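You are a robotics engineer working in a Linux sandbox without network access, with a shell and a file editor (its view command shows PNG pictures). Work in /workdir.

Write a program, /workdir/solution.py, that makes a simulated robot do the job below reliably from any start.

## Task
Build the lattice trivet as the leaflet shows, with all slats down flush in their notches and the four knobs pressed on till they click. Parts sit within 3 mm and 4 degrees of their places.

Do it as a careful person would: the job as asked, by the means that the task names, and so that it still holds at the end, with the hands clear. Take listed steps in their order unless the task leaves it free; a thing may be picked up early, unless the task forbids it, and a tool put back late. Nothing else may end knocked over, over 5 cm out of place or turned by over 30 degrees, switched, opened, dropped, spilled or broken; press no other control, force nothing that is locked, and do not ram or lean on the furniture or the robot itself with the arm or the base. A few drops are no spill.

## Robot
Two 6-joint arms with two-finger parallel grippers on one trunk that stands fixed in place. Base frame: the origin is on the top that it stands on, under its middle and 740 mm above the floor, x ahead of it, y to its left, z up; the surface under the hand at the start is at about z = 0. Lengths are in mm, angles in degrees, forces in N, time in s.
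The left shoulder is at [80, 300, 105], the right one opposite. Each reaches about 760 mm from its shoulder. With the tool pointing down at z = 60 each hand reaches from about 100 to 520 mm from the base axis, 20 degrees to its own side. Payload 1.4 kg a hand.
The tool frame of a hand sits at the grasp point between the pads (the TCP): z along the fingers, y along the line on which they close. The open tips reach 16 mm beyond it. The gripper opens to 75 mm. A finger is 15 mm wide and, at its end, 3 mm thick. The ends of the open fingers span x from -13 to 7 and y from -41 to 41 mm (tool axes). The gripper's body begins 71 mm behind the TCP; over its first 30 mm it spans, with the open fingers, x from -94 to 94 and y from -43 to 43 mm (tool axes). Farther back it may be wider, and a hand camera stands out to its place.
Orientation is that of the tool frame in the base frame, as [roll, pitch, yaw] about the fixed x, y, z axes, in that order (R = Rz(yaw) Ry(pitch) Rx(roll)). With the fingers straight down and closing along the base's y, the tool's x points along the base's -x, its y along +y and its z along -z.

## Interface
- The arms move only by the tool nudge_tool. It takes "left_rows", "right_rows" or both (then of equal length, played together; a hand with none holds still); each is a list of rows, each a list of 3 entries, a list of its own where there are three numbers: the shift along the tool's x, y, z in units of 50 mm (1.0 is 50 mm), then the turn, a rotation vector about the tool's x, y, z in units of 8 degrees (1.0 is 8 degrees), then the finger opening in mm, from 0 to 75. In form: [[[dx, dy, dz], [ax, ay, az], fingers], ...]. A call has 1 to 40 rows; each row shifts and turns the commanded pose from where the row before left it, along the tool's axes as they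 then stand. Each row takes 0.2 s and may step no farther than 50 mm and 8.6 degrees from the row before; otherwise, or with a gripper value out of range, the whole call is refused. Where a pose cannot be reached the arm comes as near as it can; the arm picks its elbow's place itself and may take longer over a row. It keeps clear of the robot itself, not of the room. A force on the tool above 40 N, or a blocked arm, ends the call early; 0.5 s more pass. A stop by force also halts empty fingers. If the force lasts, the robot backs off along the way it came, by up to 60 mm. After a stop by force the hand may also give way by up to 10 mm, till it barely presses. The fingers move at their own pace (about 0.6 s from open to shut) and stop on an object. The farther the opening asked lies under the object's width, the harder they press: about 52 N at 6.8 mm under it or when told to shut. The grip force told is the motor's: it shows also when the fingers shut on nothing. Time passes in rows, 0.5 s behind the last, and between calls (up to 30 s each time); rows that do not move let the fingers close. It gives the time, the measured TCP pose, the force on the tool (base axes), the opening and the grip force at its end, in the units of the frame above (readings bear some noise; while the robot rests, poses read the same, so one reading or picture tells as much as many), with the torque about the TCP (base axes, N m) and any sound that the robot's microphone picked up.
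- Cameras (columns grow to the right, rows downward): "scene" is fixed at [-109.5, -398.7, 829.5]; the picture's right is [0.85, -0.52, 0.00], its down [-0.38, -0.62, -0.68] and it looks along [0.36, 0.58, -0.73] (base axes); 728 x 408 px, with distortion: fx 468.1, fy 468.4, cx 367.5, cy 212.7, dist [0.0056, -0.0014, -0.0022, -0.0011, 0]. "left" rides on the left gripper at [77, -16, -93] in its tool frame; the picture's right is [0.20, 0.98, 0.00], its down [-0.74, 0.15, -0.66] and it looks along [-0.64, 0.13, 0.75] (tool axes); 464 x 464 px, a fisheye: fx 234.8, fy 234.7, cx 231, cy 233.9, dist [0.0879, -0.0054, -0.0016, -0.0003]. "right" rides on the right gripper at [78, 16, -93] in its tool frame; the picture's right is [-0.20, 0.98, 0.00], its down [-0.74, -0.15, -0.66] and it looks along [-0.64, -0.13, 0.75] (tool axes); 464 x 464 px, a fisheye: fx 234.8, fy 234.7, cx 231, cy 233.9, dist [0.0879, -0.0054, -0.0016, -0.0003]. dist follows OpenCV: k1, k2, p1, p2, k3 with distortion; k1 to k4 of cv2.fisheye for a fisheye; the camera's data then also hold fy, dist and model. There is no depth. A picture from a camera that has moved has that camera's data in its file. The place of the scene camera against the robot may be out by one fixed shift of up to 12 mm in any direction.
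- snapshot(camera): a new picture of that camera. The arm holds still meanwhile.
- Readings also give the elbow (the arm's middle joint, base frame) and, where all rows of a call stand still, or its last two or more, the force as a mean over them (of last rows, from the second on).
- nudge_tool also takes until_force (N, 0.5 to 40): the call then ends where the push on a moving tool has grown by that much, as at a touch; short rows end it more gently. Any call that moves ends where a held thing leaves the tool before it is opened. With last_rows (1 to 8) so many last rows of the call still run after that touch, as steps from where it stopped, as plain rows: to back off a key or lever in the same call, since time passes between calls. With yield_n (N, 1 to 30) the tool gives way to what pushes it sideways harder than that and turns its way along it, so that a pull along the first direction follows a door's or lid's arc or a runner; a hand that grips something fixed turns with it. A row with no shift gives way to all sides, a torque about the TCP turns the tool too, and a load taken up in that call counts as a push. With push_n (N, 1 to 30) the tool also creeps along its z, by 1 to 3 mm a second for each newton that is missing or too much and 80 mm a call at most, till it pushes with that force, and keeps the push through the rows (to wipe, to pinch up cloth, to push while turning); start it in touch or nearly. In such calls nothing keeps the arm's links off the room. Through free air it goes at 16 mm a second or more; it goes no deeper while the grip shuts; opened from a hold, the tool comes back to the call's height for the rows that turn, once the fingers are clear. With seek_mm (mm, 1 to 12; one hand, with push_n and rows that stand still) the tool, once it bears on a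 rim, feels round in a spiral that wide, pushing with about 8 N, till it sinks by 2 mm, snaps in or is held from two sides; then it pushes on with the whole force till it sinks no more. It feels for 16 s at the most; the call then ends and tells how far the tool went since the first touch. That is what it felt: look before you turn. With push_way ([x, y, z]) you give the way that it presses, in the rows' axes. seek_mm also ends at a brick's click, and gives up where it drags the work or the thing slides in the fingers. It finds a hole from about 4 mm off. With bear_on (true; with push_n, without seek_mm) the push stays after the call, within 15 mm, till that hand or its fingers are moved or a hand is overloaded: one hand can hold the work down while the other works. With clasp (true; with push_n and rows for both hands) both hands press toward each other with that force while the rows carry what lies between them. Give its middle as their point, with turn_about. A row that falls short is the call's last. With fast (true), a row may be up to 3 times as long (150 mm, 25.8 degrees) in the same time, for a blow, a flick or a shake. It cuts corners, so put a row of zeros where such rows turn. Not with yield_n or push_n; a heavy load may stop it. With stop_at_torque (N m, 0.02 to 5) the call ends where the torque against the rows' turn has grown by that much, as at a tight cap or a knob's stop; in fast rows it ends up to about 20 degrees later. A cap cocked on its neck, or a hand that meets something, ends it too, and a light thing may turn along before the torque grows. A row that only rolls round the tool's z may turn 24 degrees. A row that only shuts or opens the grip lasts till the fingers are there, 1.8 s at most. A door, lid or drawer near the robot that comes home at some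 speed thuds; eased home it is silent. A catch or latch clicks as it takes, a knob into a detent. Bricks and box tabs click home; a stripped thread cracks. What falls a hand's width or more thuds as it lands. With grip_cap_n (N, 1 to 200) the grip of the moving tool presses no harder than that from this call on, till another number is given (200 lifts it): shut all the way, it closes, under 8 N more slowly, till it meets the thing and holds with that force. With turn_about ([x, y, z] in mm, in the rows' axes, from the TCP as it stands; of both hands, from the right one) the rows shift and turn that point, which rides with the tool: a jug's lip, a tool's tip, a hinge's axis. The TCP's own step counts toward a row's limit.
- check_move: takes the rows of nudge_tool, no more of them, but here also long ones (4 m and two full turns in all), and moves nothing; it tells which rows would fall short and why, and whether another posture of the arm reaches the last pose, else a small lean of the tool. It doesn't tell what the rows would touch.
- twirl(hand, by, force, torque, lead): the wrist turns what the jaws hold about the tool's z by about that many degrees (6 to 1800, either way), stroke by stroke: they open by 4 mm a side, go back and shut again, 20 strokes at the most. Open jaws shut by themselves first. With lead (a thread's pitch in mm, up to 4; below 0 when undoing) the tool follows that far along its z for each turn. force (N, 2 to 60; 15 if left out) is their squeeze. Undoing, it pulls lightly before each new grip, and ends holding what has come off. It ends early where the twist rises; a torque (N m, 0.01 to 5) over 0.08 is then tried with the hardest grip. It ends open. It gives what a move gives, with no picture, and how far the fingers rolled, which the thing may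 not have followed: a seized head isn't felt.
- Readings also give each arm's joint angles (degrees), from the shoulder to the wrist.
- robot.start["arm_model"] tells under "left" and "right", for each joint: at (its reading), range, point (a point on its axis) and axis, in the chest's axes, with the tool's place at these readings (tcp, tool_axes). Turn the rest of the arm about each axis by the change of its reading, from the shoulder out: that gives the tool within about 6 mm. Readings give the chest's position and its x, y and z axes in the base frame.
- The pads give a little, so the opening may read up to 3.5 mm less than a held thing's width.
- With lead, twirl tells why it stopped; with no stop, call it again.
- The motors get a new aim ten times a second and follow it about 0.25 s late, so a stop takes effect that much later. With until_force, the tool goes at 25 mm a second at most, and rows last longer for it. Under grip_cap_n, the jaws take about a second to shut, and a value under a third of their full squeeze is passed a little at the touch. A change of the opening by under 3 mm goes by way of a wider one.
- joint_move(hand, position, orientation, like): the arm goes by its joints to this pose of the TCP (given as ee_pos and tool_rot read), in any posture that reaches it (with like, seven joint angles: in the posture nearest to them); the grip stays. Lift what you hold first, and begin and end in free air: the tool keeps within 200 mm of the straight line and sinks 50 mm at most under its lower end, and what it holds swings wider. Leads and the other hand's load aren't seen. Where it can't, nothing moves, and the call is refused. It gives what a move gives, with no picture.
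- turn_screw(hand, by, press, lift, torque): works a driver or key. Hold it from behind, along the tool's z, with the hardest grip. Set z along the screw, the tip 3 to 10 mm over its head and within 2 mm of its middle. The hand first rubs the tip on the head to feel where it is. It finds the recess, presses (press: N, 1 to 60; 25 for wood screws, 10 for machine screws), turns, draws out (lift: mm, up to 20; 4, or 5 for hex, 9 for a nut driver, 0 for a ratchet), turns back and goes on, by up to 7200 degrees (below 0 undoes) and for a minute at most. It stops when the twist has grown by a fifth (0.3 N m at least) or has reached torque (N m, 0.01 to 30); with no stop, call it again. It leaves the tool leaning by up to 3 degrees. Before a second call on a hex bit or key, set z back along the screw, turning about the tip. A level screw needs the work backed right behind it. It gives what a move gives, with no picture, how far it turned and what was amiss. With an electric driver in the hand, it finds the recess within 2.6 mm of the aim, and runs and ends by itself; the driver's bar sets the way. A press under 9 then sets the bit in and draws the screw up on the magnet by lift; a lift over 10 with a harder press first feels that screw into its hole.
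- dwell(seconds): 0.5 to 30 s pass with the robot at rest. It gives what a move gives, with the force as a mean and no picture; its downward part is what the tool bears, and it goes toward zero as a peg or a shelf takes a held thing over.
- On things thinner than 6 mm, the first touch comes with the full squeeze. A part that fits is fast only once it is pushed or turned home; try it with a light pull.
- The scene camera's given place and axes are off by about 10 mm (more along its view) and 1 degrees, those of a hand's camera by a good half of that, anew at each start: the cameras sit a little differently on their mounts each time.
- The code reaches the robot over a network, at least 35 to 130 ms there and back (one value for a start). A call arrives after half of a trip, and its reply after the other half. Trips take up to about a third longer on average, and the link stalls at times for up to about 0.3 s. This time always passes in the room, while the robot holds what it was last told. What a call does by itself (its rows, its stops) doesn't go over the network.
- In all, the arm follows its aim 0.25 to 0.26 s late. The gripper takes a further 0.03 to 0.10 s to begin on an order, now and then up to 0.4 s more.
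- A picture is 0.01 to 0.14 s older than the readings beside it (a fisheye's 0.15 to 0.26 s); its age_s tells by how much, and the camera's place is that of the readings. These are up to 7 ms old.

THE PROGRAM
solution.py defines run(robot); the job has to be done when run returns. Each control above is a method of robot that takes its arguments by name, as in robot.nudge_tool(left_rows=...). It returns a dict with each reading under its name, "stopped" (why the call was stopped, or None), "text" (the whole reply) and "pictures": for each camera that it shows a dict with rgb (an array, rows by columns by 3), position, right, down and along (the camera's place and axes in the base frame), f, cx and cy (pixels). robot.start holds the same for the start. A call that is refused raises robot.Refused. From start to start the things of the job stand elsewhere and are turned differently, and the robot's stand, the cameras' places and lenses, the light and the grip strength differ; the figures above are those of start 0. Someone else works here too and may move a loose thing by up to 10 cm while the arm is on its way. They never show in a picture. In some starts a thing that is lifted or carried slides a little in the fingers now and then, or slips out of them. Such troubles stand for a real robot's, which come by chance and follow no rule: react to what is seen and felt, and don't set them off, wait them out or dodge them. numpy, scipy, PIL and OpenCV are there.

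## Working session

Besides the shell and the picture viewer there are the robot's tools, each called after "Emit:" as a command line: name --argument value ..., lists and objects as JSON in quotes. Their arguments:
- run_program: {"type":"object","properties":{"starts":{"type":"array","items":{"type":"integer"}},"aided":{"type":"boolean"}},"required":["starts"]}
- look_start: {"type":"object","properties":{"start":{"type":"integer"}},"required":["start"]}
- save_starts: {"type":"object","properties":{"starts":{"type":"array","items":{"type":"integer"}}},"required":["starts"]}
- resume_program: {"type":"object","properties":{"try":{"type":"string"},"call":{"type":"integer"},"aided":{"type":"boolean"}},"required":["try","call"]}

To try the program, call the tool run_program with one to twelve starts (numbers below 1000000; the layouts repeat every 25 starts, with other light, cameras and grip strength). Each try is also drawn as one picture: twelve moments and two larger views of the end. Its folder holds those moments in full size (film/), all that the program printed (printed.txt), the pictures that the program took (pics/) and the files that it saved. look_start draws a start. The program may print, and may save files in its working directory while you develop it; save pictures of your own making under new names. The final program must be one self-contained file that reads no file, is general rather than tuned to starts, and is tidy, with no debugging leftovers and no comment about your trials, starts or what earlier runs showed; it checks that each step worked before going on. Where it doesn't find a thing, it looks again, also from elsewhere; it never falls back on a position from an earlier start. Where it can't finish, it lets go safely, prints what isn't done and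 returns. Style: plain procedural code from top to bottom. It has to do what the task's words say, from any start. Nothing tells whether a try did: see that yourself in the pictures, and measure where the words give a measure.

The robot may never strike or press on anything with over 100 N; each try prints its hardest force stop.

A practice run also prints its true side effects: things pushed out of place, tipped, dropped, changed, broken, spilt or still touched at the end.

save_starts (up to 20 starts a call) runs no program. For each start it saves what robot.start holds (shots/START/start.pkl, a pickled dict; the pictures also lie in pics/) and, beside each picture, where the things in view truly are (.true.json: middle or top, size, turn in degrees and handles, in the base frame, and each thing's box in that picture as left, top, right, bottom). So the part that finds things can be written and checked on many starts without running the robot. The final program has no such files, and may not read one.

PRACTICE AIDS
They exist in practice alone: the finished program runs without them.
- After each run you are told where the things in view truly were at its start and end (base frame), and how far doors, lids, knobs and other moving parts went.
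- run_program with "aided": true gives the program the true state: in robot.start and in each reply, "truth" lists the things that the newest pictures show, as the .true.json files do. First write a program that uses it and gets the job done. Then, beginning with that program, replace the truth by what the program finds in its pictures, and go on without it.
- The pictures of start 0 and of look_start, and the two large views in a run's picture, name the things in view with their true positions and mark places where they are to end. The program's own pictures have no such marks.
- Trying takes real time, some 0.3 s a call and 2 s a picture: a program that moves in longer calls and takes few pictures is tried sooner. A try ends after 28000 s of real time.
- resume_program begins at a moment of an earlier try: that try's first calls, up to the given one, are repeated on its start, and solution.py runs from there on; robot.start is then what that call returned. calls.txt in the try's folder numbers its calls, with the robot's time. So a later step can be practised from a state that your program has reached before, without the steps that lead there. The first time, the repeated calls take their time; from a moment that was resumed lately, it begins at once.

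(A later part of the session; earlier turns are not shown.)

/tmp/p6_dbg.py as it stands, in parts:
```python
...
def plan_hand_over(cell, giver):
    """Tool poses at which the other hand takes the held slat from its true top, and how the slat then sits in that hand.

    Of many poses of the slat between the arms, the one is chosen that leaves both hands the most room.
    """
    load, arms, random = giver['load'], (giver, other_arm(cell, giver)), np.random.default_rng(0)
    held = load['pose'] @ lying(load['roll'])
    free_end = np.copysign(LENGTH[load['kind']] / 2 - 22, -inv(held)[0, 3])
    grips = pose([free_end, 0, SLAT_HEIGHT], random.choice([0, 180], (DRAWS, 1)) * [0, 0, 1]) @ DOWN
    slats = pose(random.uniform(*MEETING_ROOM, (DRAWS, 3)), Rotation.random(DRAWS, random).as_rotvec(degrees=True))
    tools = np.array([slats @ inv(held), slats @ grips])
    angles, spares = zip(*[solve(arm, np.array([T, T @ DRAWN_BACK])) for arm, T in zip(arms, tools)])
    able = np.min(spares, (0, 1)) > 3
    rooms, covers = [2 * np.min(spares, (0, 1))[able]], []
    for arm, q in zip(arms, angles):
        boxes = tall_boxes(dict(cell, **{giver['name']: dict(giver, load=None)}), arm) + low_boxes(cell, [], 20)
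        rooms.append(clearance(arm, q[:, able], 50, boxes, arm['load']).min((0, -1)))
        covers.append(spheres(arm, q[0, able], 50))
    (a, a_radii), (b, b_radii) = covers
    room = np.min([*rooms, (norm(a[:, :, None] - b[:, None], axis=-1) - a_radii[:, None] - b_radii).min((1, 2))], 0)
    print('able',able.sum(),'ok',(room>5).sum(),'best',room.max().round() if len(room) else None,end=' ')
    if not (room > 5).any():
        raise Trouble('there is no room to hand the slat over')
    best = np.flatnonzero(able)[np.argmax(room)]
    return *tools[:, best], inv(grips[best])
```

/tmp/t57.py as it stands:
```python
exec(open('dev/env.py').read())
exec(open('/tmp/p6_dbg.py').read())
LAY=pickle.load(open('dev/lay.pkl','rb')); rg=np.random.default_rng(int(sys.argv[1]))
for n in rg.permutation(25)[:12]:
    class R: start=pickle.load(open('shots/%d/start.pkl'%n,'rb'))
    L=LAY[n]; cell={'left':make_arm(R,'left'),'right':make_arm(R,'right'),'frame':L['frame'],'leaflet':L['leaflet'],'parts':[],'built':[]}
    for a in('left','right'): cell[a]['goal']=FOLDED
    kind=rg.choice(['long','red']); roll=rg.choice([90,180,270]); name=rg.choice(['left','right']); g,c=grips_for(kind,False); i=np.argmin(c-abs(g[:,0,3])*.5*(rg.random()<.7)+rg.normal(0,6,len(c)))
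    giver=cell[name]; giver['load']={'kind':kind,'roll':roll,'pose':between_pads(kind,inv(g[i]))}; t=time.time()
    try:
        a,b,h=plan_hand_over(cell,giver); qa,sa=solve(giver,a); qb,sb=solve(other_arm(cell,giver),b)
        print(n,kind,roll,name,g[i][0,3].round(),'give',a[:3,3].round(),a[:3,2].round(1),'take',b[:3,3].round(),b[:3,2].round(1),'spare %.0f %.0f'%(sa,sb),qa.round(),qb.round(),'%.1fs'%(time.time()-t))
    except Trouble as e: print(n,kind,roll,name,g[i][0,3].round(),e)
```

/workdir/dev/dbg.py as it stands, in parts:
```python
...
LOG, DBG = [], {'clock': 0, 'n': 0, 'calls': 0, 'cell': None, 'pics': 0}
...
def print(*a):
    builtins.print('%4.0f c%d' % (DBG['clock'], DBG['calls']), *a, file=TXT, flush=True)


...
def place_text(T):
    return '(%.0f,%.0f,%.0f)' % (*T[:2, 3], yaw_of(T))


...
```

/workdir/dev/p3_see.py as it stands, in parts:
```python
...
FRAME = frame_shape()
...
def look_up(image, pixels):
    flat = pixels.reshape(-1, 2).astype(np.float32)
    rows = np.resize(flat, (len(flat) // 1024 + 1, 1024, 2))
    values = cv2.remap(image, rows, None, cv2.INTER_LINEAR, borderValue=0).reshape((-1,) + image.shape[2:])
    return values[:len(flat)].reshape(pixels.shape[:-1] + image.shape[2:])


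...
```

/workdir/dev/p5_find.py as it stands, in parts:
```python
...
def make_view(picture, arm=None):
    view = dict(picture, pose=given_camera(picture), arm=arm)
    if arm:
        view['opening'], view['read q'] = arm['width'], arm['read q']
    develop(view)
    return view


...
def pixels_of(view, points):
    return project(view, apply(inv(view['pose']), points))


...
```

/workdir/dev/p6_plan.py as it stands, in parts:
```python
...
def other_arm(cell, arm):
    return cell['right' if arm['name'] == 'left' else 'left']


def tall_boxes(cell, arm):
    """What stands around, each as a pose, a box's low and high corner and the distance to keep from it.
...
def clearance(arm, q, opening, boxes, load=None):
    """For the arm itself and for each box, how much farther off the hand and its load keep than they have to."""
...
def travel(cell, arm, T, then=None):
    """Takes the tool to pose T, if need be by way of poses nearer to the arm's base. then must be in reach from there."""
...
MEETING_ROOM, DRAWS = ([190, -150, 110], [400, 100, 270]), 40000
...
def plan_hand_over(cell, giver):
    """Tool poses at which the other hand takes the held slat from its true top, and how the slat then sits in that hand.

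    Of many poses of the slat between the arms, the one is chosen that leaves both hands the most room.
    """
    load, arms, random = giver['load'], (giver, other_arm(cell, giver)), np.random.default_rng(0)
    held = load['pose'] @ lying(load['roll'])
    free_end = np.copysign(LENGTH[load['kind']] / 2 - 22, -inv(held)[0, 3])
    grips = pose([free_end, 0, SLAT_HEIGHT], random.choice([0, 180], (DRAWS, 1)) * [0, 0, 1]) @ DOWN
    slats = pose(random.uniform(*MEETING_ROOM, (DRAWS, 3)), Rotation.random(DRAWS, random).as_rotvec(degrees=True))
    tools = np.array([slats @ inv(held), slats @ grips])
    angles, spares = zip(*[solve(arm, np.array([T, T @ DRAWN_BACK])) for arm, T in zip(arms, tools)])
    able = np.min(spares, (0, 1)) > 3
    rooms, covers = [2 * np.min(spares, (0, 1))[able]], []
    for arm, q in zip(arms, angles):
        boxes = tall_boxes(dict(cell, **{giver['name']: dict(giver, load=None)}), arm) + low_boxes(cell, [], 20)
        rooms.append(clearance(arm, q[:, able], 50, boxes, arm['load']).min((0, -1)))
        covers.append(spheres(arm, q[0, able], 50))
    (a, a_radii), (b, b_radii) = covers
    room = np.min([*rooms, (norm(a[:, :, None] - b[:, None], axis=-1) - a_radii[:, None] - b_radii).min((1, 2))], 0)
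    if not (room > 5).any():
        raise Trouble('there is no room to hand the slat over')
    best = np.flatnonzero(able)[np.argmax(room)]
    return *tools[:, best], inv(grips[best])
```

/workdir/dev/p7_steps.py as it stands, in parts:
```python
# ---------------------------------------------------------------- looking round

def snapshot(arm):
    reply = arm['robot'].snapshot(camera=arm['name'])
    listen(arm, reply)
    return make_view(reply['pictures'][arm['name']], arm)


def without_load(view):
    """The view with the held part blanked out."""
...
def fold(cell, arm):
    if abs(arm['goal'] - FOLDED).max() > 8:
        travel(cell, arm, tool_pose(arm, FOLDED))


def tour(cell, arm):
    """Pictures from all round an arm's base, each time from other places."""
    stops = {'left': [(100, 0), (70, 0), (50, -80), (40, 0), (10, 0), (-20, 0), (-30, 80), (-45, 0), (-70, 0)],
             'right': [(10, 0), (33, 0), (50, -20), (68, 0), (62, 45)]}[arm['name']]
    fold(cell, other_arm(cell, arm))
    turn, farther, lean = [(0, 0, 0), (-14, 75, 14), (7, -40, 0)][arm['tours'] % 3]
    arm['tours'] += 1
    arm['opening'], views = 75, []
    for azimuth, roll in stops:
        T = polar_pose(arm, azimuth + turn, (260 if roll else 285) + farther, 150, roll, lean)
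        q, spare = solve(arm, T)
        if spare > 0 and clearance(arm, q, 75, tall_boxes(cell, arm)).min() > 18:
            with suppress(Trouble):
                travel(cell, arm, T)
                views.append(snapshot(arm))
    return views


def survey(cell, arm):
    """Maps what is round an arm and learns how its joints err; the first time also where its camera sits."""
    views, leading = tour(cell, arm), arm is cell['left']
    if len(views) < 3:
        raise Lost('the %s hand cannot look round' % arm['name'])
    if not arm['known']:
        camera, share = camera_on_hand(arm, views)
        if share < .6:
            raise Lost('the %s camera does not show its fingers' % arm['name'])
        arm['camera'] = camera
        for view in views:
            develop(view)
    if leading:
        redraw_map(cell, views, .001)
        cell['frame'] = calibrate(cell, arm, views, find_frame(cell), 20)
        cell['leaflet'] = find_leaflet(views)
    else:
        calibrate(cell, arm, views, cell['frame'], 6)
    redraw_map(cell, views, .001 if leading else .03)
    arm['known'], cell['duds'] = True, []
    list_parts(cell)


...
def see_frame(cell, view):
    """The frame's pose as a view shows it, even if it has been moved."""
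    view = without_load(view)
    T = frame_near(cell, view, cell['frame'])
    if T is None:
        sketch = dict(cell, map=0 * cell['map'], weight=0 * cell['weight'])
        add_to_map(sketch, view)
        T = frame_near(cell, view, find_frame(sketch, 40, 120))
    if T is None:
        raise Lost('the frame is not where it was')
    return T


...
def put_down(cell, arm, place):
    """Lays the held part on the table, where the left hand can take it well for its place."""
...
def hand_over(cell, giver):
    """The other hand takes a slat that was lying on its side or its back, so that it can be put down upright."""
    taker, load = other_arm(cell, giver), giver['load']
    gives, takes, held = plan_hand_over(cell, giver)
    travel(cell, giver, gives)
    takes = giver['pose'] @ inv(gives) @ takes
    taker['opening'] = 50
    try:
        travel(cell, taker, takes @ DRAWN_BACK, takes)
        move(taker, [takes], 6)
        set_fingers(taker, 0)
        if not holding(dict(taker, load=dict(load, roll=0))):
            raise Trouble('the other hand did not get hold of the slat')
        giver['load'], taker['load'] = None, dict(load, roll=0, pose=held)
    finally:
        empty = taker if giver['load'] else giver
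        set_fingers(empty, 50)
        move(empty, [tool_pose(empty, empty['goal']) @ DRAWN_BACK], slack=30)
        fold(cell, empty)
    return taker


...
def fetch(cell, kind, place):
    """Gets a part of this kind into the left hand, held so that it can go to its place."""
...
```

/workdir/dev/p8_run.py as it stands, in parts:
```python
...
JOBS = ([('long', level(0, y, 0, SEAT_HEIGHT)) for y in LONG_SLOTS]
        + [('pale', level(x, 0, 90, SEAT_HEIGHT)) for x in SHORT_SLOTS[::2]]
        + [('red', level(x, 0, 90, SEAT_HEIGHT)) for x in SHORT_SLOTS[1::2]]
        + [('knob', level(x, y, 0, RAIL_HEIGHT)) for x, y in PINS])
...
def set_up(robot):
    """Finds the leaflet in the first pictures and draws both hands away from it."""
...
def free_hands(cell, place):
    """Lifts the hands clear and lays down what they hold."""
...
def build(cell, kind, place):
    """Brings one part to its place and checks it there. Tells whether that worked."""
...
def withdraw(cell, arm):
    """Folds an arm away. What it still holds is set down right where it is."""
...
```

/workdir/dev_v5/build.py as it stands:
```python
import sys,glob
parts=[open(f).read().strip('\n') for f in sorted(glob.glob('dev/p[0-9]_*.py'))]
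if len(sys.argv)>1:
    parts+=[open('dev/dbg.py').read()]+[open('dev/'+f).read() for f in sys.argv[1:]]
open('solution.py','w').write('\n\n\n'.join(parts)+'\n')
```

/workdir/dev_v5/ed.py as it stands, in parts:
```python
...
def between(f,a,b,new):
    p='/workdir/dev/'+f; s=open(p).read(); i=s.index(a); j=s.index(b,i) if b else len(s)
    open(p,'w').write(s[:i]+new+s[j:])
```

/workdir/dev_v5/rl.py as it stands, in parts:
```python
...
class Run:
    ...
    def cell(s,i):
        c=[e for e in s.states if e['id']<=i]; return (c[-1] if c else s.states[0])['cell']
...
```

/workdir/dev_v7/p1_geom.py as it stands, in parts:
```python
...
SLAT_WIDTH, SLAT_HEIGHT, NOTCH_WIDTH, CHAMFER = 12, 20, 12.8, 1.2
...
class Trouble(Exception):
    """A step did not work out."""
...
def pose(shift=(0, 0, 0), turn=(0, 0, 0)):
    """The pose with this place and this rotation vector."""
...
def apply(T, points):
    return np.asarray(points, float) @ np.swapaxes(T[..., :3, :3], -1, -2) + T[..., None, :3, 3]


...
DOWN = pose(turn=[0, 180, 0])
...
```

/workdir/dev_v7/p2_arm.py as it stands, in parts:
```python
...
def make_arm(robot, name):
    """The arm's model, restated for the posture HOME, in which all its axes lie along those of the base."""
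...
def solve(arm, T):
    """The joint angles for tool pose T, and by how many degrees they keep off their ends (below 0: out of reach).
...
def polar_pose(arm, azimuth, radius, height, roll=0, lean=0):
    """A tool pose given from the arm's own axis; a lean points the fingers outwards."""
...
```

View /workdir/dev/a.png

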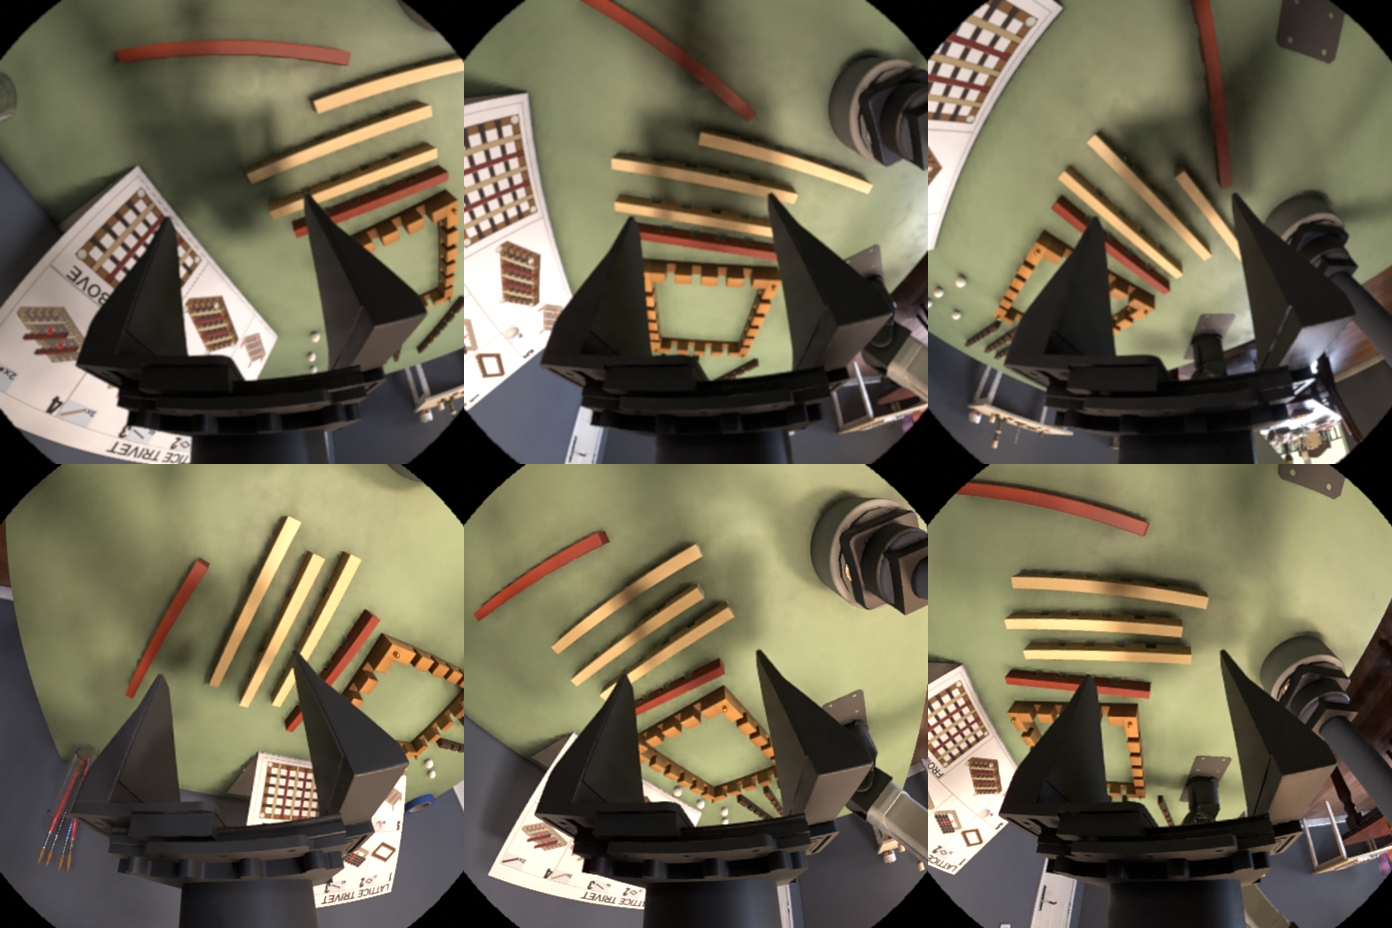

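```bash
cd /workdir; export OMP_NUM_THREADS=1 OPENBLAS_NUM_THREADS=1; python3 - <<'E'
import sys; sys.path.insert(0,'/workdir/dev'); from ed import *
between('p7_steps.py','def tour(','def survey(','''def tour(cell, arm):
    """Pictures from all round an arm's base, each time from other places."""
    fold(cell, other_arm(cell, arm))
    change = [(0, 0, 0), (-14, 75, 0), (7, -40, 0)][arm['tours'] % 3]
    arm['tours'] += 1
    arm['opening'], views = 75, []
    for azimuth, radius, roll in np.add(TOURS[arm['name']], change):
        T = polar_pose(arm, azimuth, radius, 150, roll, np.interp(radius, [285, 335], [0, 14]))
        q, spare = solve(arm, T)
        if spare > 0 and clearance(arm, q, 75, tall_boxes(cell, arm)).min() > 18:
            with suppress(Trouble):
                travel(cell, arm, T)
                views.append(snapshot(arm))
    return views


''')
sub('p7_steps.py',("looking round\n\n","""looking round

# the hand's azimuth, distance from the arm's axis and roll for each picture
TOURS = {'left': [(100, 285, 0), (70, 285, 0), (50, 260, -80), (40, 285, 0), (10, 285, 0),
                  (-20, 285, 0), (-30, 260, 80), (-45, 285, 0), (-70, 285, 0)],
         'right': [(10, 285, 0), (33, 285, 0), (50, 260, -20), (62, 260, 45), (68, 440, 0), (60, 430, -20)]}


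"""),
("""        if T is None:
            raise Trouble('there is no free spot on the table')
""","""        if T is None and arm is cell['right'] and arm['load']['kind'] != 'knob':
            return put_down(cell, hand_over(cell, arm), place)
        if T is None:
            raise Trouble('there is no free spot on the table')
"""),
('"""The other hand takes a slat that was lying on its side or its back, so that it can be put down upright."""','"""The other hand takes the held slat from its true top, even if it was picked up lying on its side or its back."""'))
sub('p6_plan.py',("""    grips = pose([free_end, 0, SLAT_HEIGHT], random.choice([0, 180], (DRAWS, 1)) * [0, 0, 1]) @ DOWN
""","""    grips = (pose([free_end, 0, 12], random.choice([0, 180], (DRAWS, 1)) * [0, 0, 1]) @ DOWN
             @ pose(turn=random.uniform(-30, 15, (DRAWS, 1)) * [0, 1, 0]) @ pose([2.5, 0, -9]))
"""))
s=open('/workdir/dev/p6_plan.py').read()
open('/tmp/p6_dbg.py','w').write(s.replace("    if not (room > 5).any():","    print('able',able.sum(),'ok',(room>5).sum(),'best',room.max().round() if len(room) else None,end=' ')\n    if not (room > 5).any():"))
t=open('/tmp/t57.py').read()
t=t.replace("    except Trouble as e","""        giver['load']=None; tk=other_arm(cell,giver); tk['load']={'kind':kind,'roll':0,'pose':h}; print('     again',end=' '); a,b,h=plan_hand_over(cell,tk); print(a[:3,3].round(),a[:3,2].round(1),b[:3,3].round(),b[:3,2].round(1))
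    except Trouble as e""")
open('/tmp/t58.py','w').write(t)
E
python3 /tmp/t58.py 0 | cut -c1-130 & python3 /tmp/t58.py 1 | cut -c1-130 > /tmp/o2; wait; grep again /tmp/o2
cat > /tmp/t59.py <<'E'
exec(open('dev/env.py').read())
LAY=pickle.load(open('dev/lay.pkl','rb'))
for n in range(25):
    class R: start=pickle.load(open('shots/%d/start.pkl'%n,'rb'))
    L=LAY[n]; cell={'left':make_arm(R,'left'),'right':make_arm(R,'right'),'frame':L['frame'],'leaflet':L['leaflet'],'parts':[],'built':[]}
    arm=cell['right']; out=[]
    for azimuth,radius,roll in TOURS['right']:
        T=polar_pose(arm, azimuth, radius, 150, roll, np.interp(radius, [285, 335], [0, 14])); q,spare=solve(arm,T)
        view=make_view(R.start['pictures']['right'],arm); view['pose']=T@arm['camera']
        seen=look_up(view['open'], pixels_of(view, apply(cell['frame'], FRAME['edges'][:, 0]))).mean()
        out.append('%3.0f/%3.0f/%.2f'%(spare,clearance(arm, q, 75, tall_boxes(cell, arm)).min(),seen))
    print(n,*out)
E
python3 /tmp/t59.py
```

```text
able 69 ok 46 best 33.0 19 long 180 left -102.0 give [185. -42. 225.] [ 0.1 -1.  -0. ] take [380. -22. 264.] [0.2 1.  0.1] spare 2
     again able 426 ok 55 best 41.0 [ 423. -108.  239.] [ 0.8 -0.1 -0.6] [272.  10. 160.] [ 0.8 -0.1 -0.6]
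able 57 ok 40 best 37.0 4 long 270 left -103.0 give [272.  85. 204.] [ 0.7 -0.3 -0.6] take [155. -41.  87.] [-0.2  0.7 -0.6] spare
     again able 204 ok 76 best 45.0 [ 337. -121.  191.] [ 0.9  0.  -0.5] [338.  91. 221.] [ 0.8 -0.4 -0.5]
able 559 ok 301 best 82.0 10 long 270 right 97.0 give [ 447. -157.  293.] [ 0.7  0.7 -0.2] take [313. -43. 185.] [ 0.5 -0.7 -0.5] 
     again able 249 ok 156 best 80.0 [339. 104. 181.] [ 0.7 -0.3 -0.7] [ 339. -110.  148.] [ 0.7  0.4 -0.6]
able 40 ok 29 best 29.0 11 red 180 left -84.0 give [241.  17. 237.] [ 0.  -1.  -0.1] take [393. -32. 191.] [0.1 1.  0. ] spare 19 
     again able 236 ok 72 best 33.0 [337. -98. 195.] [ 0.9  0.2 -0.5] [338.  66. 217.] [ 0.8 -0.4 -0.5]
able 572 ok 368 best 63.0 24 long 270 right -99.0 give [302. -18. 159.] [ 0.7  0.6 -0.3] take [323. -17. 360.] [ 0.6 -0.8 -0.3] sp
     again able 182 ok 59 best 54.0 [405. 110. 176.] [ 0.4 -0.4 -0.8] [296. -67. 143.] [ 0.7  0.  -0.7]
able 115 ok 53 best 31.0 2 red 90 right 37.0 give [288. 102. 189.] [ 0.3  0.3 -0.9] take [396.  88. 217.] [ 0.1 -0.9 -0.3] spare 1
     again able 306 ok 45 best 13.0 [317.  50. 184.] [ 1. -0.  0.] [ 283. -104.  197.] [1.  0.3 0. ]
able 527 ok 319 best 77.0 23 long 90 left 55.0 give [398.  81. 321.] [ 0.7 -0.7 -0.1] take [340.   2. 190.] [ 0.6  0.7 -0.3] spare
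     again able 228 ok 155 best 64.0 [310. -74. 171.] [ 0.8  0.1 -0.6] [389. 114. 223.] [ 0.6 -0.3 -0.7]
able 90 ok 84 best 38.0 6 red 180 left -2.0 give [236. -76. 244.] [-0.3 -1.  -0. ] take [214. -90. 322.] [ 0.3  0.9 -0.1] spare 29
     again able 201 ok 63 best 24.0 [347. -45. 202.] [ 1.   0.2 -0.1] [343. 116. 207.] [ 0.9 -0.4 -0.1]
able 67 ok 50 best 57.0 16 red 90 right -83.0 give [ 276. -118.  139.] [ 0.5  0.6 -0.7] take [173.  14. 132.] [-0.1 -0.7 -0.7] spa
     again able 319 ok 188 best 55.0 [335. 109. 159.] [ 0.3 -0.5 -0.8] [280. -48. 137.] [ 0.6  0.3 -0.8]
able 131 ok 29 best 28.0 22 long 270 left 99.0 give [125.  64. 160.] [ 0.5 -0.7 -0.6] take [288.  10. 264.] [ 0.5  0.7 -0.5] spare
     again able 236 ok 66 best 41.0 [ 392. -185.  239.] [ 0.8  0.3 -0.6] [326.  14. 252.] [ 0.8 -0.2 -0.5]
able 469 ok 321 best 83.0 3 red 270 right 79.0 give [316. -86. 291.] [ 0.7  0.6 -0.3] take [250.   2. 172.] [ 0.4 -0.8 -0.5] spare
     again able 244 ok 71 best 32.0 [369.  56. 281.] [ 0.9 -0.2 -0.4] [333. -94. 220.] [ 0.9  0.4 -0.2]
able 41 ok 31 best 27.0 21 long 180 left -103.0 give [169. -79. 162.] [-0.1 -1.   0. ] take [ 351. -130.  231.] [0.5 0.9 0.1] spar
     again able 417 ok 52 best 41.0 [ 423. -108.  239.] [ 0.8 -0.1 -0.6] [272.  10. 160.] [ 0.8 -0.1 -0.6]
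     again able 189 ok 73 best 28.0 [ 351. -199.  160.] [ 0.4  0.3 -0.8] [262. -68. 128.] [ 0.7 -0.2 -0.7]
     again able 252 ok 101 best 46.0 [306. -84. 230.] [ 0.9  0.3 -0.3] [300.  81. 210.] [ 0.9 -0.4 -0.2]
     again able 201 ok 31 best 31.0 [365. 165. 182.] [ 0.5  0.  -0.9] [235.  -3. 168.] [ 0.6  0.2 -0.8]
     again able 279 ok 188 best 82.0 [333. 128. 177.] [ 0.7 -0.3 -0.6] [388. -80. 200.] [ 0.7  0.3 -0.7]
     again able 252 ok 59 best 18.0 [368.  49. 278.] [ 0.9  0.  -0.4] [333. -94. 220.] [ 0.9  0.4 -0.2]
     again able 352 ok 59 best 34.0 [378.  76. 134.] [ 0.6  0.  -0.8] [260. -93. 127.] [ 0.6  0.  -0.8]
     again able 236 ok 110 best 70.0 [352.  42. 233.] [ 0.8 -0.2 -0.6] [ 329. -171.  251.] [ 0.8  0.2 -0.6]
     again able 517 ok 48 best 37.0 [427.   1. 199.] [ 0.9  0.1 -0.4] [282. 125. 123.] [ 0.9  0.2 -0.4]
     again able 267 ok 128 best 55.0 [266. -65. 131.] [ 0.7  0.1 -0.7] [343.  83. 150.] [ 0.3 -0.6 -0.8]
     again able 319 ok 188 best 55.0 [335. 109. 159.] [ 0.3 -0.5 -0.8] [280. -48. 137.] [ 0.6  0.3 -0.8]
     again able 364 ok 60 best 36.0 [433.  64. 214.] [ 0.8  0.2 -0.6] [271.  -6. 106.] [ 0.8  0.2 -0.6]
     again able 201 ok 27 best 31.0 [365. 165. 182.] [ 0.5  0.  -0.9] [235.  -3. 168.] [ 0.6  0.2 -0.8]
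0   5/ 92/0.00   5/ 92/0.35   6/105/0.31   6/ 77/0.17   6/  7/0.91   9/ 76/0.86
1   5/ 92/0.00   5/ 81/0.34   6/105/0.38   6/ 77/0.49   6/  7/0.89   9/ 76/0.90
2   5/ 66/0.03   5/ 75/0.41   6/105/0.34   6/ 77/0.55   6/  7/0.88   9/ 76/0.90
3   5/ 92/0.00   5/ 92/0.42   6/105/0.36   6/ 77/0.22   6/  7/0.92   9/ 76/0.92
4   5/ 16/0.12   5/ 73/0.40   6/105/0.31   6/ 77/0.52   6/  7/0.88   9/ 76/0.84
5   5/ 92/0.15   5/ 92/0.51   6/105/0.62   6/ 77/0.62   6/  7/0.95   9/ 76/0.93
6   5/ 92/0.00   5/ 92/0.31   6/105/0.34   6/ 77/0.30   6/  7/0.85   9/ 76/0.87
7   5/ 92/0.00   5/ 92/0.42   6/105/0.34   6/ 77/0.20   6/  7/0.91   9/ 76/0.93
8   5/ 92/0.01   5/ 92/0.49   6/105/0.43   6/ 77/0.38   6/  7/0.94   9/ 76/0.88
9   5/ 92/0.06   5/ 92/0.62   6/105/0.57   6/ 77/0.53   6/  7/0.93   9/ 76/0.86
10   5/ 92/0.05   5/ 92/0.62   6/105/0.61   6/ 77/0.52   6/  7/0.89   9/ 76/0.84
11   5/ 92/0.00   5/ 92/0.39   6/105/0.32   6/ 77/0.21   6/  7/0.90   9/ 76/0.90
12   5/ 92/0.00   5/ 92/0.34   6/105/0.34   6/ 77/0.16   6/  7/0.90   9/ 76/0.91
13   5/-25/0.02   5/ 74/0.35   6/105/0.33   6/ 77/0.50   6/  7/0.88   9/ 76/0.90
14   5/ 92/0.01   5/ 92/0.53   6/105/0.45   6/ 77/0.38   6/  7/0.94   9/ 76/0.89
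15   5/ 92/0.06   5/ 92/0.61   6/105/0.60   6/ 77/0.53   6/  7/0.90   9/ 76/0.81
16   5/ 51/0.07   5/ 63/0.40   6/105/0.32   6/ 77/0.53   6/  7/0.88   9/ 76/0.87
17   5/ 92/0.00   5/ 92/0.39   6/105/0.34   6/ 77/0.21   6/  7/0.90   9/ 76/0.90
18   5/ 70/0.08   5/ 92/0.63   6/105/0.60   6/ 77/0.55   6/  7/0.90   9/ 76/0.83
19   5/ 92/0.02   5/ 92/0.48   6/105/0.47   6/ 77/0.43   6/  7/0.93   9/ 76/0.90
20   5/-39/0.28   5/ 10/0.36   6/ 82/0.33   6/ 77/0.55   6/  7/0.89   9/ 76/0.78
21   5/ 92/0.18   5/ 92/0.45   6/105/0.64   6/ 77/0.67   6/  7/0.91   9/ 76/0.94
22   5/ 52/0.00   5/ 31/0.35   6/ 98/0.32   6/ 77/0.46   6/  7/0.86   9/ 76/0.89
23   5/ 24/0.00   5/ 71/0.35   6/105/0.37   6/ 77/0.48   6/  7/0.90   9/ 76/0.89
24   5/-21/0.14   5/ 15/0.40   6/ 89/0.34   6/ 77/0.53   6/  7/0.88   9/ 76/0.84
```

```bash
cd /workdir; export OMP_NUM_THREADS=1 OPENBLAS_NUM_THREADS=1; sed -i 's/(68, 440, 0), (60, 430, -20)\]/(63, 430, 10), (58, 430, -25)]/' dev/p7_steps.py; python3 /tmp/t59.py | awk 'NR%3==0' | cut -c50-
cat > dev/x_topple.py <<'E'
DBG['limit'] = 1000


def main(robot):
    G = globals()
    cell = set_up(robot)
    arm = cell['left']
    survey(cell, arm)
    rg = np.random.default_rng(int(abs(arm['errors']).sum() * 1e4))
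    kind = ['long', 'long', 'pale', 'red'][rg.integers(4)]
    roll = [90, 180, 270][rg.integers(3)]
    place = [p for k, p in JOBS if k == kind][0]
    print('STAGE', kind, roll)
    survey(cell, cell['right'])
    fetch(cell, kind, place)
    keep = {k: G[k] for k in ('holding', 'see_load', 'paint', 'plan_fetch')}
    spots = []
    G['holding'], G['see_load'] = lambda arm: bool(arm['load']), lambda view: None
    G['paint'] = lambda cell, kind, T, there: (spots.append(T), keep['paint'](cell, kind, T, there))
    arm['load']['roll'] = roll
    put_down(cell, hand_over(cell, arm), place)
    G.update(keep)
    spot = spots[-1]
    cell['fallen'].add(kind)
    print('STAGED', place_text(spot))
    others = [p['pose'] for p in cell['parts'] if p['kind'] == kind and norm(p['pose'][:2, 3] - spot[:2, 3]) > 15]

    def only(cell, kind, place):
        for p in cell['parts']:
            if p['kind'] == kind and any(norm(p['pose'][:2, 3] - T[:2, 3]) < 20 for T in others):
                p['match'] = -5
                p.pop('seen by', None)
        return keep['plan_fetch'](cell, kind, place)
    G['plan_fetch'] = only
    build(cell, kind, place)
    free_hands(cell, place)
    for arm in (cell['left'], cell['right']):
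        withdraw(cell, arm)
E
python3 dev/build.py x_topple.py
```

```text
0.55   9/ 36/0.89   9/ 95/0.91
0.62   9/ 36/0.93   9/ 95/0.94
0.38   8/ 36/0.90   9/ 95/0.87
/0.21   8/ 36/0.88   9/ 95/0.96
/0.38   8/ 36/0.92   9/ 95/0.86
/0.21   9/ 36/0.88   9/ 95/0.91
/0.55   9/ 36/0.90   9/ 95/0.85
/0.48   8/ 36/0.84   9/ 95/0.91
```

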